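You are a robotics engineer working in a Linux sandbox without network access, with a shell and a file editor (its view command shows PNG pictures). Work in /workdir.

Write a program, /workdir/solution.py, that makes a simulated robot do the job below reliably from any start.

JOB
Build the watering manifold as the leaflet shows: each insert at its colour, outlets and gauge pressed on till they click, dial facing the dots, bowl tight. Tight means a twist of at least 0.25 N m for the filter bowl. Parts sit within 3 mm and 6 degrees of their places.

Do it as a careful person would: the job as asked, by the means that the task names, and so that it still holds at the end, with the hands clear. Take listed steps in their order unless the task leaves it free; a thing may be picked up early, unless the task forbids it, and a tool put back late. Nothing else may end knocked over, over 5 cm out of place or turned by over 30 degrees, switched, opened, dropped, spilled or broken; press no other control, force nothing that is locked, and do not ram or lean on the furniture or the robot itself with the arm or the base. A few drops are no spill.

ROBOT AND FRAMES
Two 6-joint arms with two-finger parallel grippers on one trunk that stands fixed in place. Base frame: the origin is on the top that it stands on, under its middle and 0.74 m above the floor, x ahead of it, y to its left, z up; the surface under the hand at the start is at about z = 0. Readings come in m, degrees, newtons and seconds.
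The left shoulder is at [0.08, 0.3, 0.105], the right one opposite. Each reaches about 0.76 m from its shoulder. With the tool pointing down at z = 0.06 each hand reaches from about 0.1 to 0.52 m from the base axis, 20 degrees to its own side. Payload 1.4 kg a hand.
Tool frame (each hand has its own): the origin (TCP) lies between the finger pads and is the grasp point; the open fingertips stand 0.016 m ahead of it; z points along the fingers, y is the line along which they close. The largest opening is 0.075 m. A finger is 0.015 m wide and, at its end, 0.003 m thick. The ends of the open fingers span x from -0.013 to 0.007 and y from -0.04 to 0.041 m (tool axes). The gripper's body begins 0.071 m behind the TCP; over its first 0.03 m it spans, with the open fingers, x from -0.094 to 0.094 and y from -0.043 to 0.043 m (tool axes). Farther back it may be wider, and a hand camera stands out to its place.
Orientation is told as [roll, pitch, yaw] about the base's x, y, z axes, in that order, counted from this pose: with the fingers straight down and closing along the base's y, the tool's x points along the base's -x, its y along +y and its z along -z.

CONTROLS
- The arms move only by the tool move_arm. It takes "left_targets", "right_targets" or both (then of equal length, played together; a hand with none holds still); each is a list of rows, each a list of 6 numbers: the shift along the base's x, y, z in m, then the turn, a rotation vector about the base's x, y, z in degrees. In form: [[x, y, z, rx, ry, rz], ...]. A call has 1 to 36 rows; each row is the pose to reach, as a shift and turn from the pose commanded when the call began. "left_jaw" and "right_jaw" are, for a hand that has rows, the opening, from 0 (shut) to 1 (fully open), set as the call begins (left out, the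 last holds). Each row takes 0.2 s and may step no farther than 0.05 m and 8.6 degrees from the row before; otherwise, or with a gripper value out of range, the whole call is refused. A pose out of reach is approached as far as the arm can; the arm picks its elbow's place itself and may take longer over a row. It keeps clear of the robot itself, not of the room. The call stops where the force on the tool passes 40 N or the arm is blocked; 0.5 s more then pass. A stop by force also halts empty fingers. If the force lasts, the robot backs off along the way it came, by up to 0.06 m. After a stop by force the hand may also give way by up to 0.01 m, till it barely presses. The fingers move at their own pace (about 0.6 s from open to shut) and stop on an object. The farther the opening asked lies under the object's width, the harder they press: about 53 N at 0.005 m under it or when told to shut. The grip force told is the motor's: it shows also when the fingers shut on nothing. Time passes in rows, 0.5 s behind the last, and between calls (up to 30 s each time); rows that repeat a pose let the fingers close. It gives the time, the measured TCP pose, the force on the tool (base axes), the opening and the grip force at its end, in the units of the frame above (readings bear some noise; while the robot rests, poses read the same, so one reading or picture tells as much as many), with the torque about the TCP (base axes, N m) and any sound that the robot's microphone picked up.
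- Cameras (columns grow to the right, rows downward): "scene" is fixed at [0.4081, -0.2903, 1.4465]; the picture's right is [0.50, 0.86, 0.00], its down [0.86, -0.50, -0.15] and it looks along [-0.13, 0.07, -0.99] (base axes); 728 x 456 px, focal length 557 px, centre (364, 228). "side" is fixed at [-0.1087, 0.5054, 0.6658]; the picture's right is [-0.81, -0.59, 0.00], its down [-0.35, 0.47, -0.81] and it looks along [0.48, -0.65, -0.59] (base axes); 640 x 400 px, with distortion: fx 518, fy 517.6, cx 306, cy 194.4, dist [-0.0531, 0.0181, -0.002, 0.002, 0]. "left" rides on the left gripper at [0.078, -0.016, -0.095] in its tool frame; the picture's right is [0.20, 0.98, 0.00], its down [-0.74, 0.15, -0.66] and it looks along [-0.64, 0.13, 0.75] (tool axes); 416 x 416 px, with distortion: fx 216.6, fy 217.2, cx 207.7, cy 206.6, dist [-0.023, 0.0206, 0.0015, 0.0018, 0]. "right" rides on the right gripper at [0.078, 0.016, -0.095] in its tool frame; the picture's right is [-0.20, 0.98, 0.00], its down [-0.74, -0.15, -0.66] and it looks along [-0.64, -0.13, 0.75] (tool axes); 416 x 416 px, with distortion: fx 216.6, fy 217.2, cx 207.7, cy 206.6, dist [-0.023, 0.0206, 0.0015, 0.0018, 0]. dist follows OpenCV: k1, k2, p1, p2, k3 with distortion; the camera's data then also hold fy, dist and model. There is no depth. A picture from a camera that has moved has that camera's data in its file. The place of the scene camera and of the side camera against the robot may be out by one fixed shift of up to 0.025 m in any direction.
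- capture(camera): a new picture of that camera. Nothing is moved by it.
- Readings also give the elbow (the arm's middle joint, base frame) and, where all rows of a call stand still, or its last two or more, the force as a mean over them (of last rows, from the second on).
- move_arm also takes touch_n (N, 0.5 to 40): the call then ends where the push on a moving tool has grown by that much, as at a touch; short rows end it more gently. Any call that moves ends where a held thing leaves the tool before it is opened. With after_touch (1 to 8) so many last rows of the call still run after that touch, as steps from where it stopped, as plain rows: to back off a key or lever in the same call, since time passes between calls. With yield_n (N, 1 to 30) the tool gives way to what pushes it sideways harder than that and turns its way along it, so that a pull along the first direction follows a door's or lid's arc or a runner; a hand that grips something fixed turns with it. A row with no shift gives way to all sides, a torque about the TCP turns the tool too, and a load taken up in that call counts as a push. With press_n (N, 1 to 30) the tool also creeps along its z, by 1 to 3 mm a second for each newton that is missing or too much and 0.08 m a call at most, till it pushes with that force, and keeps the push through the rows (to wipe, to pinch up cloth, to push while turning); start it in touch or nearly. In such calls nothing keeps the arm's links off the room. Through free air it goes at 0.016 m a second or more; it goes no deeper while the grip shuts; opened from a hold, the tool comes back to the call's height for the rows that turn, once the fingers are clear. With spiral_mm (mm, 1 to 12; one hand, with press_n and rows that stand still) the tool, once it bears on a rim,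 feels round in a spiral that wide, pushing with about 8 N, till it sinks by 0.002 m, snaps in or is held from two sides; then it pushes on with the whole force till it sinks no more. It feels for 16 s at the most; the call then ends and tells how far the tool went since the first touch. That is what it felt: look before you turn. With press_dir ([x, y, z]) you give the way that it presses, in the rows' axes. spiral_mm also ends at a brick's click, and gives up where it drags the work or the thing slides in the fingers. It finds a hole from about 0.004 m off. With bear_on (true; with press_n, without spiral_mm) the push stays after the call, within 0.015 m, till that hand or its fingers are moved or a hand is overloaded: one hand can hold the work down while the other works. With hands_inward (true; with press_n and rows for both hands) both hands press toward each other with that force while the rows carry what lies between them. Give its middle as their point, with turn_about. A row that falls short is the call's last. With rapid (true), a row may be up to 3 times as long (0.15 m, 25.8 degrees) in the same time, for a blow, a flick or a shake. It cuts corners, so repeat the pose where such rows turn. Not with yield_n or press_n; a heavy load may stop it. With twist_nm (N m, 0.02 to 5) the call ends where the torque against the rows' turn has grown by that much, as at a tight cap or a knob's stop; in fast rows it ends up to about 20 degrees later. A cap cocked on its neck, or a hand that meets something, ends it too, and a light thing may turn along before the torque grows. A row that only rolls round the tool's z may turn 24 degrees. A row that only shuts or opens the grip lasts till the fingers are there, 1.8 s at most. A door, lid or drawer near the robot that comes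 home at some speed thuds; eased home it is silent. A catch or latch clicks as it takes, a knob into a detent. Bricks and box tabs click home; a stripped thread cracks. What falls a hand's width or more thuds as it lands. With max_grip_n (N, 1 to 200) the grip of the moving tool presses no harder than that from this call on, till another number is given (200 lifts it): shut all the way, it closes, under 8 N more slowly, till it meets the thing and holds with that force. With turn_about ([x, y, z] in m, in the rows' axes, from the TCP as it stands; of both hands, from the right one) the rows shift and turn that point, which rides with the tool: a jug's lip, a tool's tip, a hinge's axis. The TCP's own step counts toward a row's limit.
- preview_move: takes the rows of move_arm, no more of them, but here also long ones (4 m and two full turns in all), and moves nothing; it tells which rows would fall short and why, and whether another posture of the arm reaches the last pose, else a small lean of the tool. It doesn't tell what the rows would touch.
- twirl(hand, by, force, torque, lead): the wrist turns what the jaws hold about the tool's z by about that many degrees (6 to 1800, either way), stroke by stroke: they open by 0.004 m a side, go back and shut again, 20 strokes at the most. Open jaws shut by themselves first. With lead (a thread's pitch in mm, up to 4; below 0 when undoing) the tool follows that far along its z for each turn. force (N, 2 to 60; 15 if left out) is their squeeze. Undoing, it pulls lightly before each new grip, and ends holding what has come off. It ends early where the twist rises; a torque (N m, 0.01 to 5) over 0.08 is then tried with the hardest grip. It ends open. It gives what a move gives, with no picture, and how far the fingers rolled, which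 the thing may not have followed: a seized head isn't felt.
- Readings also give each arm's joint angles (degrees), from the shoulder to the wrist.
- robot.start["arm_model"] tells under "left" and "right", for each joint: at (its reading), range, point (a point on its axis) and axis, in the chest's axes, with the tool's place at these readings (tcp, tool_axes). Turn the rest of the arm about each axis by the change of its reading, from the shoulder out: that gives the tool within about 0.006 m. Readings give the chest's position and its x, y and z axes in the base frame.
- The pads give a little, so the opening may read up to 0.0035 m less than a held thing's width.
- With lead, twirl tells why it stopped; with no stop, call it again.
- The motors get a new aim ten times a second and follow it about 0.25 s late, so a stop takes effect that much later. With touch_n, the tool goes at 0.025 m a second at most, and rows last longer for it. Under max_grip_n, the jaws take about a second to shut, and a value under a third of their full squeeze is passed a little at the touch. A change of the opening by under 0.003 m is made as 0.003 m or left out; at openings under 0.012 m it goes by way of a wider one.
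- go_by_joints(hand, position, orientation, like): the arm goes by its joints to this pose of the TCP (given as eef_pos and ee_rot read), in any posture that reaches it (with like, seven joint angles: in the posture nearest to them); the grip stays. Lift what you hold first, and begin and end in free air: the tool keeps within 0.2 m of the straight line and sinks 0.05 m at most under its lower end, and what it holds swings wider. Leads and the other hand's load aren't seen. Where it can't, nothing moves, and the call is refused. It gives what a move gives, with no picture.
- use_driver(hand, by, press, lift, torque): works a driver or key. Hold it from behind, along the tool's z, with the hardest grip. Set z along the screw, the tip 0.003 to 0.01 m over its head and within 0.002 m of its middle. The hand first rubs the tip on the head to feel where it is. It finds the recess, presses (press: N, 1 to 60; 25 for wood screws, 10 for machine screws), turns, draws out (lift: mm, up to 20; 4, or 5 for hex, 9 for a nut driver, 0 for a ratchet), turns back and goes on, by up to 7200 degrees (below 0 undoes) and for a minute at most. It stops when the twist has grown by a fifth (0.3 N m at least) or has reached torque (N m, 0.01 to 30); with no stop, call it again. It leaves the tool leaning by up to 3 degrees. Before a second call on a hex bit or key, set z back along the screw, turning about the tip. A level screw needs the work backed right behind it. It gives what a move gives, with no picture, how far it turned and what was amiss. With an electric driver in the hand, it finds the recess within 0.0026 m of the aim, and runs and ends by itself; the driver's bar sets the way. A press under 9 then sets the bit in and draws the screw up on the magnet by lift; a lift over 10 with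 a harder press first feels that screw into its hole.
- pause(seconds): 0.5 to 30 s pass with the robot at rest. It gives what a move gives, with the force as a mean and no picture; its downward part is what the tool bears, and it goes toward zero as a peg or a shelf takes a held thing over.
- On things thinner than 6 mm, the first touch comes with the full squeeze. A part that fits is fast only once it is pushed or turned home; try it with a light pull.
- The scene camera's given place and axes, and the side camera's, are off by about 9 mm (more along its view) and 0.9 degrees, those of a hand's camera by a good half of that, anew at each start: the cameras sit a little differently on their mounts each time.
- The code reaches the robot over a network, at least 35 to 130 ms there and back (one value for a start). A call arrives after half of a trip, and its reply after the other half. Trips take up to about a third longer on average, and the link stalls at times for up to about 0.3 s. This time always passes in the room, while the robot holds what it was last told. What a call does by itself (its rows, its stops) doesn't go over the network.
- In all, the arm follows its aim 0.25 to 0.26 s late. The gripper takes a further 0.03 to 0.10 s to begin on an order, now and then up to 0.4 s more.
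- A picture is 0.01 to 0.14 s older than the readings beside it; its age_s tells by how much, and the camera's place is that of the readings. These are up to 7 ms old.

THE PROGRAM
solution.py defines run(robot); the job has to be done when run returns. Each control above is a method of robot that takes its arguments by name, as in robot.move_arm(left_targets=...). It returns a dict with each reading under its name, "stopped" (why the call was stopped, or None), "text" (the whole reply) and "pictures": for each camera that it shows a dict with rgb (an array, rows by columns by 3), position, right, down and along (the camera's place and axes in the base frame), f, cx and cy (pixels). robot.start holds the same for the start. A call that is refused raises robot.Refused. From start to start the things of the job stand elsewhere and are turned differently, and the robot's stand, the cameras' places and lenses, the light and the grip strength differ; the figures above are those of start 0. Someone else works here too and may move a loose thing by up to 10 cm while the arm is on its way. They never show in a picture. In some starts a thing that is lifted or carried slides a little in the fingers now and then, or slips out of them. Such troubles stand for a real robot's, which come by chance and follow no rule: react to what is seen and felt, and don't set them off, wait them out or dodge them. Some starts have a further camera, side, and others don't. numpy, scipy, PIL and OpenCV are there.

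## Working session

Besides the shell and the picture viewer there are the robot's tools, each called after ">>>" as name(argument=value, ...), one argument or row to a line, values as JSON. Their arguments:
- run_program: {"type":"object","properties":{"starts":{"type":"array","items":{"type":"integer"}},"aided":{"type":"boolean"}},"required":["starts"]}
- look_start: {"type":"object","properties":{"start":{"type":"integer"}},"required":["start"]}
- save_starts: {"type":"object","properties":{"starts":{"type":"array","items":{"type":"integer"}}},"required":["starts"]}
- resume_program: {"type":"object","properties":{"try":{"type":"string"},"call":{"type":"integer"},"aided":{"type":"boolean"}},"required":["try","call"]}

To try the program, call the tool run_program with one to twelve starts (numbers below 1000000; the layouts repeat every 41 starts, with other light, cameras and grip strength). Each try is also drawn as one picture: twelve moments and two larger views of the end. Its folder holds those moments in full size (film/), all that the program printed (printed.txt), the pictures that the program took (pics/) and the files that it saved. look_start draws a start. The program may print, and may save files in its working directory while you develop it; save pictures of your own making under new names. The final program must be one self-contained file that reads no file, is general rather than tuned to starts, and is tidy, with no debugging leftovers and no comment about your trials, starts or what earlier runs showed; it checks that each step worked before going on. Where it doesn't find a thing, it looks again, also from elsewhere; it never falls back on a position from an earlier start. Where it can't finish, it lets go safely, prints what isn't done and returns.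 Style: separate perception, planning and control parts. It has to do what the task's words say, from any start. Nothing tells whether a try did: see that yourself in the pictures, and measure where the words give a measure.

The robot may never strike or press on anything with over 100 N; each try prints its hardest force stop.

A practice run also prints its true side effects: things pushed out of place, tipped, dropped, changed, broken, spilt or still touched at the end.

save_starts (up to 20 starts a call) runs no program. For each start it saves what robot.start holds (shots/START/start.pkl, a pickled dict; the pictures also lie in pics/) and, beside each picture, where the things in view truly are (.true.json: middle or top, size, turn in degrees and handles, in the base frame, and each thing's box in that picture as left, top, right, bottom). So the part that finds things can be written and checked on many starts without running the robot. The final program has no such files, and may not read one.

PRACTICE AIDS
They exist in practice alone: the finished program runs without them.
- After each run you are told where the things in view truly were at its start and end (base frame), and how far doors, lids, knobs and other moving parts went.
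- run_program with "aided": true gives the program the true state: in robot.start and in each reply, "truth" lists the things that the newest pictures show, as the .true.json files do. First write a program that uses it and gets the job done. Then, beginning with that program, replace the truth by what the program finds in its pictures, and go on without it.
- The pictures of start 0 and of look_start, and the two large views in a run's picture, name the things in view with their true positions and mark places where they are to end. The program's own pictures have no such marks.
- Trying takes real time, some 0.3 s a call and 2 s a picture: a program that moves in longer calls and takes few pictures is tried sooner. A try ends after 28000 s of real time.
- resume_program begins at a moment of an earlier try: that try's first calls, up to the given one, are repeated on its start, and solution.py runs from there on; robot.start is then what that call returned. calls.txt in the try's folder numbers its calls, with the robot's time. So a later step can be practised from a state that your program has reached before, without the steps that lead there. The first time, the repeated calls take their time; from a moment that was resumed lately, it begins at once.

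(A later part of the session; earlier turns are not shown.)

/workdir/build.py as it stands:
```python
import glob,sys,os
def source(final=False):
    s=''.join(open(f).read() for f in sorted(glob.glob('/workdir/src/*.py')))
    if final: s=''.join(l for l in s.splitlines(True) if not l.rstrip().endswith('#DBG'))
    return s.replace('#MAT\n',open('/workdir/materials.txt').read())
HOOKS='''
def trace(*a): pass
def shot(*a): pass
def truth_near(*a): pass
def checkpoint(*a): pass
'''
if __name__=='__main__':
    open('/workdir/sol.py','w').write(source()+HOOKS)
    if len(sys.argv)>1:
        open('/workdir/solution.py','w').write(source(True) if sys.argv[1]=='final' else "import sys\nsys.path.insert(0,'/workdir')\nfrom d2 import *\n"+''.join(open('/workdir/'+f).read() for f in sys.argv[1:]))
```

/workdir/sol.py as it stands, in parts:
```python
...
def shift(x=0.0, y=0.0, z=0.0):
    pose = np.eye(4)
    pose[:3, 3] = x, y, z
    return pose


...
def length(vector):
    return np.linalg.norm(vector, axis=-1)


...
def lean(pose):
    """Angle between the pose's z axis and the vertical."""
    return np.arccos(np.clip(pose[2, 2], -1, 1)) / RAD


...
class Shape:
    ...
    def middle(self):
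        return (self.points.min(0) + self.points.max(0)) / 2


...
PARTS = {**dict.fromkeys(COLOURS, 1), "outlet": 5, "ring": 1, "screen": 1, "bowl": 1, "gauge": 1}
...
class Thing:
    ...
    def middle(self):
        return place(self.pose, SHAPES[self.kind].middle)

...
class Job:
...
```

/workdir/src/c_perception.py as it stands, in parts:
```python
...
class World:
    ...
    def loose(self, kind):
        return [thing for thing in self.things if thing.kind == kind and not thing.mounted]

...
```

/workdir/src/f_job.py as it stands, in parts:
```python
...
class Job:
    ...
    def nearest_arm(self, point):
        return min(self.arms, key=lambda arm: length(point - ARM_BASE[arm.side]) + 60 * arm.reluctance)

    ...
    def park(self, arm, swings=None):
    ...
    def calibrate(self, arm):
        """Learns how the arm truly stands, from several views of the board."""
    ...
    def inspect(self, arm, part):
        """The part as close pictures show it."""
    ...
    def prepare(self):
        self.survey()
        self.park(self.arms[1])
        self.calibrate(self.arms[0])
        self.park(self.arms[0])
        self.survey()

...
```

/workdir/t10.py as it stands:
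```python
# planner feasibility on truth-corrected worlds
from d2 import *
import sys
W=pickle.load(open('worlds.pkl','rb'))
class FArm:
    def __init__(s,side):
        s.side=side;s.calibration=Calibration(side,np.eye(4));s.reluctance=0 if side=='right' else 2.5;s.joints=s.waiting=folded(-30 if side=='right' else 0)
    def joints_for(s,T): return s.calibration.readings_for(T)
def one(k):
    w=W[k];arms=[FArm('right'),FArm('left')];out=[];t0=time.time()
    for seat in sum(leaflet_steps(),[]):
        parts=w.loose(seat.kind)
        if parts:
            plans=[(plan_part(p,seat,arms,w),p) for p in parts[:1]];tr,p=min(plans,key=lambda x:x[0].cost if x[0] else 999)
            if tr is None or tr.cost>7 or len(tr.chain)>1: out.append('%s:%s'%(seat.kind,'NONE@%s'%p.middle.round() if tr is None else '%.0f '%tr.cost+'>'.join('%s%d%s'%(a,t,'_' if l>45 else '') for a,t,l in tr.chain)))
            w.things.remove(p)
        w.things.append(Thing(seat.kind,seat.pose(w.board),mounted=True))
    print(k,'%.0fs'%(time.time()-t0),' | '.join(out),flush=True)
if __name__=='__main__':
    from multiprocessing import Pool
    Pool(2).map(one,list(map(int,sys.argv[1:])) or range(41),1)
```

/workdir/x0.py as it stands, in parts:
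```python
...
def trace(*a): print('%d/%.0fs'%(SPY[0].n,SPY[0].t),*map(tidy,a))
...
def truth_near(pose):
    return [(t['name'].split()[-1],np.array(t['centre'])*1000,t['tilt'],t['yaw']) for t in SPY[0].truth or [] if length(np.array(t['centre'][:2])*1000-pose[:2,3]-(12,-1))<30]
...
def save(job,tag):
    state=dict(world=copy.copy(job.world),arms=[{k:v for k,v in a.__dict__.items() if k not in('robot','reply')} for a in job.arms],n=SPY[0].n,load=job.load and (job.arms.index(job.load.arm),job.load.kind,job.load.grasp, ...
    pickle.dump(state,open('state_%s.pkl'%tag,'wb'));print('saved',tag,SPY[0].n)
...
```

```bash
cd /workdir && timeout 570 python3 t10.py | sort -n | cut -c1-260
```

```text
0 19s outlet:NONE@[ 580. -499.   15.] | outlet:10 r70_>r40 | outlet:10 r-90_>r-58 | outlet:9 r110_>r40 | bowl:NONE@[519. -10.  25.]
1 5s bowl:12 r-110_>r-50>r0 | gauge:9 l54
2 12s outlet:9 r90_>r40 | bowl:11 r-110_>r-50>r0 | gauge:NONE@[ 418. -274.   10.]
3 21s yellow:9 r-110_>r46 | outlet:10 r-110_>r40 | outlet:10 r54_>r40 | outlet:10 r90_>r-58 | bowl:10 l-58>r0 | gauge:14 r70_>r-58>r-24
4 11s outlet:11 r110_>r40 | bowl:10 l54>r0 | gauge:14 r70_>r-58>r-24
5 8s bowl:14 l-110_>r54>r0 | gauge:21 r90_>r-58>r-24
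6 16s outlet:8 r-90_>r40 | outlet:12 r-110_>r-58 | outlet:10 r-90_>r-58 | bowl:NONE@[487. 153.  25.] | gauge:14 r110_>r-58>r-24
7 9s blue:9 r-110_>r46 | outlet:9 r-110_>r40 | bowl:15 l-110_>r54>r0 | gauge:14 r70_>r-58>r-24
8 2s bowl:11 r-110_>r-58>r0
9 5s red:9 r-110_>r46 | bowl:11 r90_>r54>r0
10 10s outlet:9 r-110_>r40 | outlet:10 r-110_>r-58 | bowl:10 l40>r0 | gauge:14 r-110_>r-58>r-24
11 5s bowl:11 r-110_>r-58>r0 | gauge:15 r70_>r-58>r-24
12 10s red:9 r70_>r46 | outlet:9 r-90_>r40 | outlet:8 r-58 | bowl:11 r-110_>r-58>r0 | gauge:13 r-110_>r-58>r-24
13 22s blue:11 r54 | yellow:NONE@[ 396. -131.    8.] | outlet:10 r90_>r40 | bowl:13 r90_>r54>r0 | gauge:12 r-110_>r-58
14 12s outlet:NONE@[707. -23.  15.] | outlet:13 l-110_>r40 | outlet:10 r-110_>r40 | outlet:11 r-110_>r54 | bowl:11 l-58>r0 | gauge:12 l46>r0
15 10s outlet:9 r-110_>r40 | outlet:NONE@[ 576. -599.   15.] | bowl:11 r-110_>r-58>r0 | gauge:14 r-110_>r-58>r-24
16 10s blue:13 r90_>r46 | outlet:NONE@[ 599. -538.   15.] | bowl:11 l40>r0 | gauge:13 r70_>r-58>r-24
17 13s outlet:9 r-110_>r40 | outlet:10 r-90_>r-58 | outlet:8 r-90_>r40 | bowl:10 l40>r0 | gauge:13 r-110_>r-58>r-24
18 3s bowl:15 l-90_>r54>r0 | gauge:9 r-58>r-24
19 11s outlet:NONE@[ 674. -493.   15.] | outlet:8 r40>r0 | bowl:7 r54>r0 | gauge:13 r70_>r-58>r-24
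20 10s outlet:9 r-90_>r40 | outlet:10 r70_>r-58 | bowl:11 r-110_>r-58>r0
21 13s yellow:11 r54 | outlet:9 r-110_>r40 | outlet:11 r110_>r-58 | bowl:8 r46>r0 | gauge:9 r0>r-24
22 14s white:NONE@[ 776. -149.    8.] | outlet:10 r54_>r-58 | bowl:12 r-110_>r-58>r0 | gauge:13 r-110_>r-58>r-24
23 14s outlet:8 r90_>r40 | outlet:8 r-58 | outlet:11 r-110_>r-58 | outlet:8 r-90_>r40 | bowl:8 r54>r0 | gauge:15 r-90_>r-58>r-24
24 21s blue:9 r54 | outlet:10 r-90_>r-58 | outlet:10 r90_>r40 | bowl:8 r54>r0
25 19s outlet:NONE@[ 552. -621.   15.] | outlet:10 r-110_>r-58 | outlet:9 r-90_>r40 | outlet:9 r-90_>r40 | bowl:NONE@[525.  62.  25.] | gauge:13 r110_>r-58>r-24
26 13s outlet:10 r-90_>r-58 | outlet:10 r54_>r40 | bowl:8 r54>r0
27 11s outlet:8 r70_>r40 | outlet:11 r-90_>r-58 | outlet:9 r-110_>r40 | bowl:10 l34>r0
28 14s outlet:10 r70_>r40 | outlet:10 r-110_>r-58 | bowl:7 r-58>r0 | gauge:15 r90_>r-58>r-24
29 6s green:9 r-110_>r46 | outlet:9 r-90_>r40 | outlet:7 r-58 | bowl:7 r54>r0
30 8s blue:12 r70_>r40 | bowl:10 l54>r0 | gauge:10 r-58>r-24
31 7s bowl:NONE@[433. 133.  25.] | gauge:15 r-110_>r-58>r-24
32 16s outlet:8 r-110_>r40 | outlet:10 r-110_>r-58 | outlet:8 r90_>r40 | bowl:NONE@[513.  60.  25.] | gauge:15 r-110_>r-58>r-24
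33 14s outlet:9 r-110_>r40 | outlet:10 r-110_>r-58 | outlet:10 r90_>r40 | bowl:8 r-58>r0 | gauge:14 r-110_>r-58>r-24
34 9s outlet:10 r-110_>r-58 | bowl:13 r-110_>r-58>r0 | gauge:14 r70_>r-58>r-24
35 16s outlet:8 r-90_>r40 | outlet:10 r70_>r40 | outlet:11 r-110_>r-58 | bowl:8 r40>r0 | gauge:14 r70_>r-58>r-24
36 13s outlet:11 r-110_>r40 | outlet:10 r-110_>r-58 | outlet:9 r90_>r40 | bowl:12 r90_>r54>r0 | gauge:13 r-110_>r-58>r-24
37 15s white:NONE@[746. -56.  14.] | outlet:10 r70_>r40 | outlet:10 r-110_>r-58 | outlet:10 r-90_>r-58 | bowl:7 r34>r0 | gauge:14 r-110_>r-58>r-24
38 15s outlet:9 r-110_>r40 | outlet:10 r70_>r40 | outlet:10 r-90_>r-58 | bowl:8 r54>r0 | gauge:14 r70_>r-58>r-24
39 10s outlet:8 r-110_>r40 | outlet:10 r-110_>r-58 | bowl:10 l54>r0 | gauge:14 r70_>r-58>r-24
40 18s outlet:10 r-110_>r40 | outlet:10 r70_>r40 | outlet:11 r-90_>r-58 | bowl:NONE@[471.   6.  25.] | gauge:14 r-110_>r-58>r-24
```

```bash
cd /workdir && cat > xb.py <<'E'
def main(robot):
    job=Job(robot);job.prepare();save(job,'prep')
    for part in sorted([t for t in job.world.things if t.kind in PARTS],key=lambda t:t.middle[1]):
        near=[t for t in job.world.loose(part.kind) if length(t.middle-part.middle)<25]
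        if near and near[0].grain<1.0 and part.kind!='gauge': continue
        try:
            s=job.inspect(job.nearest_arm(part.middle),near[0] if near else part);trace('seen',s.kind,s.middle,lean(s.pose),s.share,truth_near(shift(*s.middle)))
        except Setback as e: trace('SETBACK',part.kind,part.middle,e)
    job.calibrate(job.arms[1]);job.park(job.arms[0]);job.park(job.arms[1]);save(job,'all')
E
python3 build.py x0.py xb.py
```

```text
(no output)
```

>>> run_program(
  starts=[0,6,13,14,15,16,19,25,31,32,40,36],
  aided=true,
)

```text
start 0: the program ran to its end; ended at 182 s after 96 calls; force stops 0; side effects: none; picture: runs/027_start0/film.png
truly, at the start (base frame, m): blue flow insert middle [0.432, -0.365, 0.02], turned -90.0 degrees; yellow flow insert middle [0.518, -0.254, 0.014], turned 13.0 degrees; red flow insert middle [0.453, -0.489, 0.014], turned 77.0 degrees; white flow insert middle [0.432, -0.323, 0.02], turned -90.0 degrees; green flow insert middle [0.403, -0.165, 0.014], turned 73.0 degrees; filter screen middle [0.502, -0.349, 0.035], turned 130.0 degrees; seal ring middle [0.202, 0.08, 0.011], turned -89.0 degrees; barbed outlet middle [0.233, -0.508, 0.015], turned -166.0 degrees; barbed outlet middle [0.224, -0.609, 0.015], turned 95.0 degrees; barbed outlet middle [0.359, -0.513, 0.027], turned -76.0 degrees; barbed outlet middle [0.307, -0.606, 0.015], turned -39.0 degrees; barbed outlet middle [0.566, -0.497, 0.015], turned 163.0 degrees; filter bowl middle [0.499, -0.01, 0.025], turned -72.0 degrees; pressure gauge middle [0.577, -0.207, 0.017], turned 86.0 degrees; tool case middle [0.47, 0.32, 0.058], turned 179.0 degrees; insert strip middle [0.432, -0.323, 0.009], turned -90.0 degrees
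truly, at the end (base frame, m): blue flow insert middle [0.432, -0.365, 0.02], turned -90.0 degrees; yellow flow insert middle [0.518, -0.254, 0.014], turned 13.0 degrees; red flow insert middle [0.453, -0.489, 0.014], turned 77.0 degrees; white flow insert middle [0.432, -0.323, 0.02], turned -90.0 degrees; green flow insert middle [0.403, -0.165, 0.014], turned 73.0 degrees; filter screen middle [0.502, -0.349, 0.035], turned 130.0 degrees; seal ring middle [0.202, 0.08, 0.011], turned -89.0 degrees; barbed outlet middle [0.233, -0.508, 0.015], turned -166.0 degrees; barbed outlet middle [0.224, -0.609, 0.015], turned 95.0 degrees; barbed outlet middle [0.359, -0.513, 0.027], turned -76.0 degrees; barbed outlet middle [0.307, -0.606, 0.015], turned -39.0 degrees; barbed outlet middle [0.566, -0.497, 0.015], turned 163.0 degrees; filter bowl middle [0.499, -0.01, 0.025], turned -72.0 degrees; pressure gauge middle [0.577, -0.207, 0.017], turned 86.0 degrees; tool case middle [0.47, 0.32, 0.058], turned 179.0 degrees; ring rest middle [0.202, 0.08, 0.006], turned -89.0 degrees

start 6: the program ran to its end; ended at 188 s after 99 calls; force stops 0; side effects: none; picture: runs/027_start6/film.png
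truly, at the start (base frame, m): blue flow insert middle [0.494, -0.388, 0.014], turned -174.0 degrees; yellow flow insert middle [0.414, -0.187, 0.014], turned 156.0 degrees; red flow insert middle [0.533, -0.407, 0.014], turned -24.0 degrees; white flow insert middle [0.394, -0.33, 0.014], turned 91.0 degrees; green flow insert middle [0.545, -0.217, 0.014], turned 119.0 degrees; filter screen middle [0.402, -0.029, 0.035], turned 60.0 degrees; seal ring middle [0.233, 0.092, 0.011], turned -109.0 degrees; barbed outlet middle [0.234, -0.41, 0.015], turned 156.0 degrees; barbed outlet middle [0.169, -0.58, 0.015], turned -31.0 degrees; barbed outlet middle [0.324, -0.51, 0.027], turned -113.0 degrees; barbed outlet middle [0.421, -0.506, 0.015], turned -163.0 degrees; barbed outlet middle [0.625, -0.488, 0.015], turned 115.0 degrees; filter bowl middle [0.468, 0.148, 0.025], turned -152.0 degrees; pressure gauge middle [0.549, -0.149, 0.01], turned 174.0 degrees; tool case middle [0.47, 0.32, 0.058], turned 179.0 degrees; insert strip middle [0.44, -0.34, 0.009], turned -90.0 degrees
truly, at the end (base frame, m): blue flow insert middle [0.494, -0.388, 0.014], turned -174.0 degrees; yellow flow insert middle [0.414, -0.187, 0.014], turned 156.0 degrees; red flow insert middle [0.533, -0.407, 0.014], turned -24.0 degrees; white flow insert middle [0.394, -0.33, 0.014], turned 91.0 degrees; green flow insert middle [0.545, -0.217, 0.014], turned 119.0 degrees; filter screen middle [0.402, -0.029, 0.035], turned 60.0 degrees; seal ring middle [0.233, 0.092, 0.011], turned -109.0 degrees; barbed outlet middle [0.234, -0.41, 0.015], turned 156.0 degrees; barbed outlet middle [0.169, -0.58, 0.015], turned -31.0 degrees; barbed outlet middle [0.324, -0.51, 0.027], turned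 -113.0 degrees; barbed outlet middle [0.421, -0.506, 0.015], turned -163.0 degrees; barbed outlet middle [0.625, -0.488, 0.015], turned 115.0 degrees; filter bowl middle [0.468, 0.148, 0.025], turned -152.0 degrees; pressure gauge middle [0.549, -0.149, 0.01], turned 174.0 degrees; tool case middle [0.47, 0.32, 0.058], turned 179.0 degrees; ring rest middle [0.233, 0.092, 0.006], turned -109.0 degrees

start 13: the program ran to its end; ended at 176 s after 93 calls; force stops 0; side effects: none; picture: runs/027_start13/film.png
truly, at the start (base frame, m): blue flow insert middle [0.402, -0.372, 0.008], turned -170.0 degrees; yellow flow insert middle [0.398, -0.139, 0.008], turned -175.0 degrees; red flow insert middle [0.44, -0.424, 0.02], turned -90.0 degrees; white flow insert middle [0.503, -0.258, 0.014], turned 0.0 degrees; green flow insert middle [0.44, -0.298, 0.02], turned -90.0 degrees; filter screen middle [0.526, -0.298, 0.035], turned 23.0 degrees; seal ring middle [0.243, 0.075, 0.011], turned -106.0 degrees; barbed outlet middle [0.16, -0.382, 0.015], turned -139.0 degrees; barbed outlet middle [0.245, -0.507, 0.015], turned -45.0 degrees; barbed outlet middle [0.326, -0.453, 0.015], turned -153.0 degrees; barbed outlet middle [0.533, -0.571, 0.015], turned -76.0 degrees; barbed outlet middle [0.373, -0.53, 0.015], turned -36.0 degrees; filter bowl middle [0.5, 0.029, 0.025], turned 129.0 degrees; pressure gauge middle [0.397, -0.186, 0.019], turned -148.0 degrees; tool case middle [0.47, 0.32, 0.058], turned 179.0 degrees; coiled garden hose middle [0.46, -0.72, 0.032], turned -90.0 degrees
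truly, at the end (base frame, m): blue flow insert middle [0.402, -0.372, 0.008], turned -170.0 degrees; yellow flow insert middle [0.398, -0.139, 0.008], turned -175.0 degrees; red flow insert middle [0.44, -0.424, 0.02], turned -90.0 degrees; white flow insert middle [0.503, -0.258, 0.014], turned 0.0 degrees; green flow insert middle [0.44, -0.298, 0.02], turned -90.0 degrees; filter screen middle [0.526, -0.298, 0.035], turned 23.0 degrees; seal ring middle [0.243, 0.075, 0.011], turned -106.0 degrees; barbed outlet middle [0.16, -0.382, 0.015], turned -139.0 degrees; barbed outlet middle [0.245, -0.507, 0.015], turned -45.0 degrees; barbed outlet middle [0.326, -0.453, 0.015], turned -153.0 degrees; barbed outlet middle [0.533, -0.571, 0.015], turned -76.0 degrees; barbed outlet middle [0.373, -0.53, 0.015], turned -36.0 degrees; filter bowl middle [0.5, 0.029, 0.025], turned 129.0 degrees; pressure gauge middle [0.397, -0.186, 0.019], turned -148.0 degrees; tool case middle [0.47, 0.32, 0.058], turned 179.0 degrees; ring rest middle [0.243, 0.075, 0.006], turned -106.0 degrees

start 14: the program ran to its end; ended at 191 s after 98 calls; force stops 0; side effects: none; picture: runs/027_start14/film.png
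truly, at the start (base frame, m): blue flow insert middle [0.382, 0.254, 0.014], turned -143.0 degrees; yellow flow insert middle [0.297, 0.153, 0.014], turned 105.0 degrees; red flow insert middle [0.579, 0.054, 0.014], turned 66.0 degrees; white flow insert middle [0.458, 0.156, 0.02], turned 1.0 degrees; green flow insert middle [0.416, 0.155, 0.02], turned 1.0 degrees; filter screen middle [0.123, -0.144, 0.035], turned -142.0 degrees; seal ring middle [0.011, 0.122, 0.011], turned 3.0 degrees; barbed outlet middle [0.611, -0.058, 0.015], turned 154.0 degrees; barbed outlet middle [0.726, 0.007, 0.015], turned -100.0 degrees; barbed outlet middle [0.488, -0.036, 0.016], turned -109.0 degrees; barbed outlet middle [0.644, 0.088, 0.015], turned -14.0 degrees; barbed outlet middle [0.627, 0.173, 0.015], turned 130.0 degrees; filter bowl middle [0.144, 0.186, 0.025], turned 33.0 degrees; pressure gauge middle [0.285, 0.214, 0.01], turned -77.0 degrees; leaflet middle [0.401, 0.409, 0.133], turned -1.0 degrees; insert strip middle [0.458, 0.156, 0.009], turned 1.0 degrees
truly, at the end (base frame, m): blue flow insert middle [0.382, 0.254, 0.014], turned -143.0 degrees; yellow flow insert middle [0.297, 0.153, 0.014], turned 105.0 degrees; red flow insert middle [0.579, 0.054, 0.014], turned 66.0 degrees; white flow insert middle [0.458, 0.156, 0.02], turned 1.0 degrees; green flow insert middle [0.416, 0.155, 0.02], turned 1.0 degrees; filter screen middle [0.123, -0.144, 0.035], turned -142.0 degrees; seal ring middle [0.011, 0.122, 0.011], turned 3.0 degrees; barbed outlet middle [0.611, -0.058, 0.015], turned 154.0 degrees; barbed outlet middle [0.726, 0.007, 0.015], turned -100.0 degrees; barbed outlet middle [0.488, -0.036, 0.016], turned -109.0 degrees; barbed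 outlet middle [0.644, 0.088, 0.015], turned -14.0 degrees; barbed outlet middle [0.627, 0.173, 0.015], turned 130.0 degrees; filter bowl middle [0.144, 0.186, 0.025], turned 33.0 degrees; pressure gauge middle [0.285, 0.214, 0.01], turned -77.0 degrees; leaflet middle [0.401, 0.409, 0.133], turned -1.0 degrees; ring rest middle [0.011, 0.122, 0.006], turned 3.0 degrees

start 15: the program ran to its end; ended at 172 s after 94 calls; force stops 0; side effects: none; picture: runs/027_start15/film.png
truly, at the start (base frame, m): blue flow insert middle [0.44, -0.482, 0.02], turned -90.0 degrees; yellow flow insert middle [0.497, -0.31, 0.014], turned 102.0 degrees; red flow insert middle [0.333, -0.592, 0.014], turned -20.0 degrees; white flow insert middle [0.517, -0.368, 0.014], turned 113.0 degrees; green flow insert middle [0.543, -0.433, 0.014], turned 153.0 degrees; filter screen middle [0.533, -0.226, 0.035], turned -121.0 degrees; seal ring middle [0.237, -0.06, 0.011], turned -121.0 degrees; barbed outlet middle [0.204, -0.464, 0.015], turned 9.0 degrees; barbed outlet middle [0.234, -0.676, 0.015], turned -21.0 degrees; barbed outlet middle [0.423, -0.608, 0.027], turned -62.0 degrees; barbed outlet middle [0.581, -0.592, 0.015], turned -160.0 degrees; barbed outlet middle [0.553, -0.51, 0.015], turned 140.0 degrees; filter bowl middle [0.455, -0.007, 0.025], turned -17.0 degrees; pressure gauge middle [0.467, -0.134, 0.01], turned 122.0 degrees; tool case middle [0.47, 0.22, 0.058], turned 179.0 degrees; insert strip middle [0.44, -0.44, 0.009], turned -90.0 degrees
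truly, at the end (base frame, m): blue flow insert middle [0.44, -0.482, 0.02], turned -90.0 degrees; yellow flow insert middle [0.497, -0.31, 0.014], turned 102.0 degrees; red flow insert middle [0.333, -0.592, 0.014], turned -20.0 degrees; white flow insert middle [0.517, -0.368, 0.014], turned 113.0 degrees; green flow insert middle [0.543, -0.433, 0.014], turned 153.0 degrees; filter screen middle [0.533, -0.226, 0.035], turned -121.0 degrees; seal ring middle [0.237, -0.06, 0.011], turned -121.0 degrees; barbed outlet middle [0.204, -0.464, 0.015], turned 9.0 degrees; barbed outlet middle [0.234, -0.676, 0.015], turned -21.0 degrees; barbed outlet middle [0.423, -0.608, 0.027], turned -62.0 degrees; barbed outlet middle [0.581, -0.592, 0.015], turned -160.0 degrees; barbed outlet middle [0.553, -0.51, 0.015], turned 140.0 degrees; filter bowl middle [0.455, -0.007, 0.025], turned -17.0 degrees; pressure gauge middle [0.467, -0.134, 0.01], turned 122.0 degrees; tool case middle [0.47, 0.22, 0.058], turned 179.0 degrees; insert strip middle [0.44, -0.44, 0.009], turned -90.0 degrees

start 16: the program ran to its end; ended at 179 s after 95 calls; force stops 0; side effects: none; picture: runs/027_start16/film.png
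truly, at the start (base frame, m): blue flow insert middle [0.409, -0.468, 0.008], turned 177.0 degrees; yellow flow insert middle [0.4, -0.373, 0.014], turned -129.0 degrees; red flow insert middle [0.445, -0.517, 0.02], turned -95.0 degrees; white flow insert middle [0.569, -0.327, 0.014], turned -42.0 degrees; green flow insert middle [0.456, -0.392, 0.02], turned -95.0 degrees; filter screen middle [0.396, -0.066, 0.035], turned 143.0 degrees; seal ring middle [0.371, 0.029, 0.011], turned -74.0 degrees; barbed outlet middle [0.286, -0.57, 0.027], turned -78.0 degrees; barbed outlet middle [0.314, -0.73, 0.015], turned 172.0 degrees; barbed outlet middle [0.263, -0.514, 0.027], turned -108.0 degrees; barbed outlet middle [0.405, -0.661, 0.015], turned -37.0 degrees; barbed outlet middle [0.613, -0.532, 0.015], turned 150.0 degrees; filter bowl middle [0.526, -0.121, 0.025], turned 75.0 degrees; pressure gauge middle [0.533, -0.251, 0.01], turned -45.0 degrees; tool case middle [0.47, 0.22, 0.058], turned 179.0 degrees; insert strip middle [0.453, -0.433, 0.009], turned -95.0 degrees
truly, at the end (base frame, m): blue flow insert middle [0.409, -0.468, 0.008], turned 177.0 degrees; yellow flow insert middle [0.4, -0.373, 0.014], turned -129.0 degrees; red flow insert middle [0.445, -0.517, 0.02], turned -95.0 degrees; white flow insert middle [0.569, -0.327, 0.014], turned -42.0 degrees; green flow insert middle [0.456, -0.392, 0.02], turned -95.0 degrees; filter screen middle [0.396, -0.066, 0.035], turned 143.0 degrees; seal ring middle [0.371, 0.029, 0.011], turned -74.0 degrees; barbed outlet middle [0.286, -0.57, 0.027], turned -78.0 degrees; barbed outlet middle [0.314, -0.73, 0.015], turned 172.0 degrees; barbed outlet middle [0.263, -0.514, 0.027], turned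 -108.0 degrees; barbed outlet middle [0.405, -0.661, 0.015], turned -37.0 degrees; barbed outlet middle [0.613, -0.532, 0.015], turned 150.0 degrees; filter bowl middle [0.526, -0.121, 0.025], turned 75.0 degrees; pressure gauge middle [0.533, -0.251, 0.01], turned -45.0 degrees; tool case middle [0.47, 0.22, 0.058], turned 179.0 degrees; insert strip middle [0.453, -0.433, 0.009], turned -95.0 degrees

start 19: the program ran to its end; ended at 179 s after 94 calls; force stops 0; side effects: none; picture: runs/027_start19/film.png
truly, at the start (base frame, m): blue flow insert middle [0.525, -0.445, 0.014], turned 25.0 degrees; yellow flow insert middle [0.44, -0.356, 0.02], turned -90.0 degrees; red flow insert middle [0.393, -0.501, 0.014], turned -3.0 degrees; white flow insert middle [0.417, -0.289, 0.014], turned 129.0 degrees; green flow insert middle [0.397, -0.382, 0.014], turned 54.0 degrees; filter screen middle [0.122, -0.193, 0.035], turned 44.0 degrees; seal ring middle [0.357, -0.023, 0.011], turned -105.0 degrees; barbed outlet middle [0.203, -0.579, 0.015], turned 55.0 degrees; barbed outlet middle [0.38, -0.643, 0.015], turned -129.0 degrees; barbed outlet middle [0.359, -0.556, 0.015], turned -124.0 degrees; barbed outlet middle [0.47, -0.584, 0.015], turned -6.0 degrees; barbed outlet middle [0.674, -0.53, 0.015], turned 156.0 degrees; filter bowl middle [0.45, -0.029, 0.025], turned -169.0 degrees; pressure gauge middle [0.515, -0.27, 0.01], turned -26.0 degrees; tool case middle [0.47, 0.22, 0.058], turned 179.0 degrees; insert strip middle [0.44, -0.44, 0.009], turned -90.0 degrees
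truly, at the end (base frame, m): blue flow insert middle [0.544, -0.506, 0.009], turned 17.0 degrees; yellow flow insert middle [0.44, -0.356, 0.02], turned -90.0 degrees; red flow insert middle [0.393, -0.501, 0.014], turned -3.0 degrees; white flow insert middle [0.417, -0.289, 0.014], turned 129.0 degrees; green flow insert middle [0.397, -0.382, 0.014], turned 54.0 degrees; filter screen middle [0.122, -0.193, 0.035], turned 44.0 degrees; seal ring middle [0.357, -0.023, 0.011], turned -105.0 degrees; barbed outlet middle [0.203, -0.579, 0.015], turned 55.0 degrees; barbed outlet middle [0.38, -0.643, 0.015], turned -129.0 degrees; barbed outlet middle [0.359, -0.556, 0.015], turned -124.0 degrees; barbed outlet middle [0.47, -0.584, 0.015], turned -6.0 degrees; barbed outlet middle [0.674, -0.53, 0.015], turned 156.0 degrees; filter bowl middle [0.45, -0.029, 0.025], turned -169.0 degrees; pressure gauge middle [0.515, -0.27, 0.01], turned -26.0 degrees; tool case middle [0.47, 0.22, 0.058], turned 179.0 degrees; insert strip middle [0.44, -0.44, 0.009], turned -90.0 degrees

start 25: the program ran to its end; ended at 166 s after 94 calls; force stops 0; side effects: none; picture: runs/027_start25/film.png
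truly, at the start (base frame, m): blue flow insert middle [0.44, -0.482, 0.02], turned -90.0 degrees; yellow flow insert middle [0.529, -0.219, 0.014], turned 101.0 degrees; red flow insert middle [0.532, -0.546, 0.014], turned 134.0 degrees; white flow insert middle [0.44, -0.44, 0.02], turned -90.0 degrees; green flow insert middle [0.44, -0.398, 0.02], turned -90.0 degrees; filter screen middle [0.504, -0.444, 0.035], turned -130.0 degrees; seal ring middle [0.336, 0.01, 0.011], turned -69.0 degrees; barbed outlet middle [0.281, -0.582, 0.015], turned 140.0 degrees; barbed outlet middle [0.211, -0.545, 0.027], turned -66.0 degrees; barbed outlet middle [0.371, -0.568, 0.015], turned 117.0 degrees; barbed outlet middle [0.546, -0.63, 0.015], turned 161.0 degrees; barbed outlet middle [0.474, -0.614, 0.015], turned 92.0 degrees; filter bowl middle [0.53, 0.052, 0.025], turned 77.0 degrees; pressure gauge middle [0.515, -0.101, 0.01], turned 39.0 degrees; tool case middle [0.47, 0.22, 0.058], turned 179.0 degrees; insert strip middle [0.44, -0.44, 0.009], turned -90.0 degrees
truly, at the end (base frame, m): blue flow insert middle [0.44, -0.482, 0.02], turned -90.0 degrees; yellow flow insert middle [0.529, -0.219, 0.014], turned 101.0 degrees; red flow insert middle [0.532, -0.546, 0.014], turned 134.0 degrees; white flow insert middle [0.44, -0.44, 0.02], turned -90.0 degrees; green flow insert middle [0.44, -0.398, 0.02], turned -90.0 degrees; filter screen middle [0.504, -0.444, 0.035], turned -130.0 degrees; seal ring middle [0.336, 0.01, 0.011], turned -69.0 degrees; barbed outlet middle [0.281, -0.582, 0.015], turned 140.0 degrees; barbed outlet middle [0.211, -0.545, 0.027], turned -66.0 degrees; barbed outlet middle [0.371, -0.568, 0.015], turned 117.0 degrees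; barbed outlet middle [0.546, -0.63, 0.015], turned 161.0 degrees; barbed outlet middle [0.474, -0.614, 0.015], turned 92.0 degrees; filter bowl middle [0.53, 0.052, 0.025], turned 77.0 degrees; pressure gauge middle [0.515, -0.101, 0.01], turned 39.0 degrees; tool case middle [0.47, 0.22, 0.058], turned 179.0 degrees; insert strip middle [0.44, -0.44, 0.009], turned -90.0 degrees

start 31: the program ran to its end; ended at 177 s after 95 calls; force stops 0; side effects: none; picture: runs/027_start31/film.png
truly, at the start (base frame, m): blue flow insert middle [0.501, -0.378, 0.014], turned 32.0 degrees; yellow flow insert middle [0.526, -0.222, 0.014], turned -176.0 degrees; red flow insert middle [0.437, -0.5, 0.014], turned 105.0 degrees; white flow insert middle [0.44, -0.34, 0.02], turned -90.0 degrees; green flow insert middle [0.393, -0.205, 0.014], turned 140.0 degrees; filter screen middle [0.232, 0.156, 0.035], turned 51.0 degrees; seal ring middle [0.239, 0.061, 0.011], turned -106.0 degrees; barbed outlet middle [0.257, -0.408, 0.027], turned -51.0 degrees; barbed outlet middle [0.285, -0.582, 0.015], turned 31.0 degrees; barbed outlet middle [0.38, -0.484, 0.015], turned 67.0 degrees; barbed outlet middle [0.415, -0.557, 0.015], turned -37.0 degrees; barbed outlet middle [0.556, -0.476, 0.015], turned 0.0 degrees; filter bowl middle [0.423, 0.131, 0.025], turned 119.0 degrees; pressure gauge middle [0.492, -0.023, 0.01], turned 117.0 degrees; tool case middle [0.47, 0.32, 0.058], turned 179.0 degrees; ring rest middle [0.239, 0.061, 0.006], turned -106.0 degrees
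truly, at the end (base frame, m): blue flow insert middle [0.501, -0.378, 0.014], turned 32.0 degrees; yellow flow insert middle [0.526, -0.222, 0.014], turned -176.0 degrees; red flow insert middle [0.437, -0.5, 0.014], turned 105.0 degrees; white flow insert middle [0.44, -0.34, 0.02], turned -90.0 degrees; green flow insert middle [0.393, -0.205, 0.014], turned 140.0 degrees; filter screen middle [0.232, 0.156, 0.035], turned 51.0 degrees; seal ring middle [0.239, 0.061, 0.011], turned -106.0 degrees; barbed outlet middle [0.257, -0.408, 0.027], turned -51.0 degrees; barbed outlet middle [0.285, -0.582, 0.015], turned 31.0 degrees; barbed outlet middle [0.38, -0.484, 0.015], turned 67.0 degrees; barbed outlet middle [0.415, -0.557, 0.015], turned -37.0 degrees; barbed outlet middle [0.556, -0.476, 0.015], turned 0.0 degrees; filter bowl middle [0.423, 0.131, 0.025], turned 119.0 degrees; pressure gauge middle [0.492, -0.023, 0.01], turned 117.0 degrees; tool case middle [0.47, 0.32, 0.058], turned 179.0 degrees; ring rest middle [0.239, 0.061, 0.006], turned -106.0 degrees

start 32: the program ran to its end; ended at 194 s after 100 calls; force stops 0; side effects: none; picture: runs/027_start32/film.png
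truly, at the start (base frame, m): blue flow insert middle [0.575, -0.318, 0.014], turned -103.0 degrees; yellow flow insert middle [0.535, -0.141, 0.014], turned -172.0 degrees; red flow insert middle [0.504, -0.384, 0.014], turned 61.0 degrees; white flow insert middle [0.401, -0.242, 0.014], turned 55.0 degrees; green flow insert middle [0.554, -0.198, 0.014], turned 64.0 degrees; filter screen middle [0.531, 0.136, 0.035], turned 32.0 degrees; seal ring middle [0.235, 0.073, 0.011], turned -109.0 degrees; barbed outlet middle [0.288, -0.455, 0.015], turned -111.0 degrees; barbed outlet middle [0.361, -0.529, 0.015], turned 103.0 degrees; barbed outlet middle [0.367, -0.459, 0.015], turned -3.0 degrees; barbed outlet middle [0.568, -0.497, 0.015], turned 5.0 degrees; barbed outlet middle [0.443, -0.543, 0.015], turned 122.0 degrees; filter bowl middle [0.508, 0.049, 0.025], turned 140.0 degrees; pressure gauge middle [0.51, -0.055, 0.01], turned 40.0 degrees; tool case middle [0.47, 0.32, 0.058], turned 179.0 degrees; ring rest middle [0.235, 0.073, 0.006], turned -109.0 degrees
truly, at the end (base frame, m): blue flow insert middle [0.575, -0.318, 0.014], turned -103.0 degrees; yellow flow insert middle [0.535, -0.141, 0.014], turned -172.0 degrees; red flow insert middle [0.504, -0.384, 0.014], turned 61.0 degrees; white flow insert middle [0.401, -0.242, 0.014], turned 55.0 degrees; green flow insert middle [0.554, -0.198, 0.014], turned 64.0 degrees; filter screen middle [0.531, 0.136, 0.035], turned 32.0 degrees; seal ring middle [0.235, 0.073, 0.011], turned -109.0 degrees; barbed outlet middle [0.288, -0.455, 0.015], turned -111.0 degrees; barbed outlet middle [0.361, -0.529, 0.015], turned 103.0 degrees; barbed outlet middle [0.367, -0.459, 0.015], turned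 -3.0 degrees; barbed outlet middle [0.568, -0.497, 0.015], turned 5.0 degrees; barbed outlet middle [0.443, -0.543, 0.015], turned 122.0 degrees; filter bowl middle [0.508, 0.049, 0.025], turned 140.0 degrees; pressure gauge middle [0.51, -0.055, 0.01], turned 40.0 degrees; tool case middle [0.47, 0.32, 0.058], turned 179.0 degrees; ring rest middle [0.235, 0.073, 0.006], turned -109.0 degrees

start 40: the program ran to its end; ended at 190 s after 96 calls; force stops 0; side effects: none; picture: runs/027_start40/film.png
truly, at the start (base frame, m): blue flow insert middle [0.484, -0.411, 0.014], turned 73.0 degrees; yellow flow insert middle [0.514, -0.187, 0.014], turned -73.0 degrees; red flow insert middle [0.518, -0.448, 0.014], turned 169.0 degrees; white flow insert middle [0.429, -0.366, 0.02], turned -93.0 degrees; green flow insert middle [0.561, -0.269, 0.014], turned 72.0 degrees; filter screen middle [0.436, 0.072, 0.035], turned 78.0 degrees; seal ring middle [0.219, 0.1, 0.011], turned -117.0 degrees; barbed outlet middle [0.302, -0.442, 0.015], turned -172.0 degrees; barbed outlet middle [0.338, -0.565, 0.027], turned -75.0 degrees; barbed outlet middle [0.247, -0.506, 0.027], turned -101.0 degrees; barbed outlet middle [0.412, -0.574, 0.015], turned 124.0 degrees; barbed outlet middle [0.5, -0.534, 0.015], turned 33.0 degrees; filter bowl middle [0.453, -0.026, 0.025], turned -51.0 degrees; pressure gauge middle [0.525, -0.122, 0.01], turned -176.0 degrees; tool case middle [0.47, 0.32, 0.058], turned 179.0 degrees; insert strip middle [0.429, -0.366, 0.009], turned -93.0 degrees
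truly, at the end (base frame, m): blue flow insert middle [0.484, -0.411, 0.014], turned 73.0 degrees; yellow flow insert middle [0.514, -0.187, 0.014], turned -73.0 degrees; red flow insert middle [0.518, -0.448, 0.014], turned 169.0 degrees; white flow insert middle [0.429, -0.366, 0.02], turned -93.0 degrees; green flow insert middle [0.561, -0.269, 0.014], turned 72.0 degrees; filter screen middle [0.436, 0.072, 0.035], turned 78.0 degrees; seal ring middle [0.219, 0.1, 0.011], turned -117.0 degrees; barbed outlet middle [0.302, -0.442, 0.015], turned -172.0 degrees; barbed outlet middle [0.338, -0.565, 0.027], turned -75.0 degrees; barbed outlet middle [0.247, -0.506, 0.027], turned -101.0 degrees; barbed outlet middle [0.412, -0.574, 0.015], turned 124.0 degrees; barbed outlet middle [0.5, -0.534, 0.015], turned 33.0 degrees; filter bowl middle [0.453, -0.026, 0.025], turned -51.0 degrees; pressure gauge middle [0.525, -0.122, 0.01], turned -176.0 degrees; tool case middle [0.47, 0.32, 0.058], turned 179.0 degrees; ring rest middle [0.219, 0.1, 0.006], turned -117.0 degrees

start 36: the program ran to its end; ended at 171 s after 93 calls; force stops 0; side effects: none; picture: runs/027_start36/film.png
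truly, at the start (base frame, m): blue flow insert middle [0.484, -0.472, 0.014], turned 27.0 degrees; yellow flow insert middle [0.454, -0.311, 0.014], turned 123.0 degrees; red flow insert middle [0.541, -0.544, 0.014], turned -4.0 degrees; white flow insert middle [0.396, -0.468, 0.014], turned -166.0 degrees; green flow insert middle [0.511, -0.311, 0.014], turned 103.0 degrees; filter screen middle [0.522, -0.263, 0.035], turned 66.0 degrees; seal ring middle [0.24, -0.074, 0.011], turned -89.0 degrees; barbed outlet middle [0.206, -0.619, 0.015], turned -148.0 degrees; barbed outlet middle [0.284, -0.613, 0.015], turned -18.0 degrees; barbed outlet middle [0.348, -0.561, 0.015], turned -86.0 degrees; barbed outlet middle [0.427, -0.649, 0.015], turned 123.0 degrees; barbed outlet middle [0.514, -0.601, 0.015], turned 142.0 degrees; filter bowl middle [0.422, -0.065, 0.025], turned -114.0 degrees; pressure gauge middle [0.5, -0.208, 0.01], turned 63.0 degrees; tool case middle [0.47, 0.22, 0.058], turned 179.0 degrees; insert strip middle [0.428, -0.472, 0.009], turned -90.0 degrees
truly, at the end (base frame, m): blue flow insert middle [0.484, -0.472, 0.014], turned 27.0 degrees; yellow flow insert middle [0.454, -0.311, 0.014], turned 123.0 degrees; red flow insert middle [0.541, -0.544, 0.014], turned -4.0 degrees; white flow insert middle [0.396, -0.468, 0.014], turned -166.0 degrees; green flow insert middle [0.511, -0.311, 0.014], turned 103.0 degrees; filter screen middle [0.522, -0.263, 0.035], turned 66.0 degrees; seal ring middle [0.24, -0.074, 0.011], turned -89.0 degrees; barbed outlet middle [0.206, -0.619, 0.015], turned -148.0 degrees; barbed outlet middle [0.284, -0.613, 0.015], turned -18.0 degrees; barbed outlet middle [0.348, -0.561, 0.015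], turned -86.0 degrees; barbed outlet middle [0.427, -0.649, 0.015], turned 123.0 degrees; barbed outlet middle [0.561, -0.675, 0.015], turned 170.0 degrees; filter bowl middle [0.422, -0.065, 0.025], turned -114.0 degrees; pressure gauge middle [0.5, -0.208, 0.01], turned 63.0 degrees; tool case middle [0.47, 0.22, 0.058], turned 179.0 degrees; insert strip middle [0.428, -0.472, 0.009], turned -90.0 degrees
```

```bash
cd /workdir && ls && wc -l src/* && ls runs | tail -20
```

```text
__pycache__
ba.py
ba0.pkl
ba1.pkl
ba2.pkl
ba2.py
ba3.py
boards.pkl
build.py
cal.pkl
close.pkl
d2.py
dev.py
ed.py
fing.pkl
fing.py
fing2.pkl
fing2.py
kin.py
km.py
lab.pkl
m.py
materials.txt
mont.py
o.sh
pics
play.py
runs
shots
sol.py
solution.py
src
start0
t1.py
t10.py
t11.py
t12.py
t13.py
t14.py
t15.py
t16.py
t2.py
t3.py
t4.py
t5.py
t6.py
t7.py
t8.py
t9.py
tab.py
train.py
v
why.py
worlds.pkl
x0.py
x1.py
x2.py
x3.py
x4.py
x5.py
x6.py
x7.py
x8.py
x9.py
xa.py
xb.py
xlib.py
   168 src/a_geometry.py
   215 src/b_models.py
   962 src/c_perception.py
   489 src/d_planning.py
   187 src/e_control.py
   519 src/f_job.py
  2540 total
023_start8
023_start9
024_start8
025_start8
026_start0
026_start1
026_start2
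026_start8
027_start0
027_start13
027_start14
027_start15
027_start16
027_start19
027_start25
027_start31
027_start32
027_start36
027_start40
027_start6
```

```bash
cd /workdir && for d in runs/027_*; do echo "## $d"; grep -a -e ===== -e SETBACK -e END -e Error $d/out.txt | cut -c1-200 | head -30; done
```

```text
## runs/027_start0
END 96 182.3 35.779697075
## runs/027_start13
END 93 175.6 29.692280914
## runs/027_start14
END 98 190.6 39.651372485
## runs/027_start15
END 94 172.0 29.747917776
## runs/027_start16
END 95 179.3 36.887623086
## runs/027_start19
END 94 179.0 32.920229988
## runs/027_start25
END 94 166.4 33.530509768
## runs/027_start31
END 95 177.4 31.598606013
## runs/027_start32
END 100 193.8 35.825310516
## runs/027_start36
END 93 170.6 36.281372897
## runs/027_start40
END 96 190.2 33.466853887
## runs/027_start6
END 99 187.7 34.448812236
```

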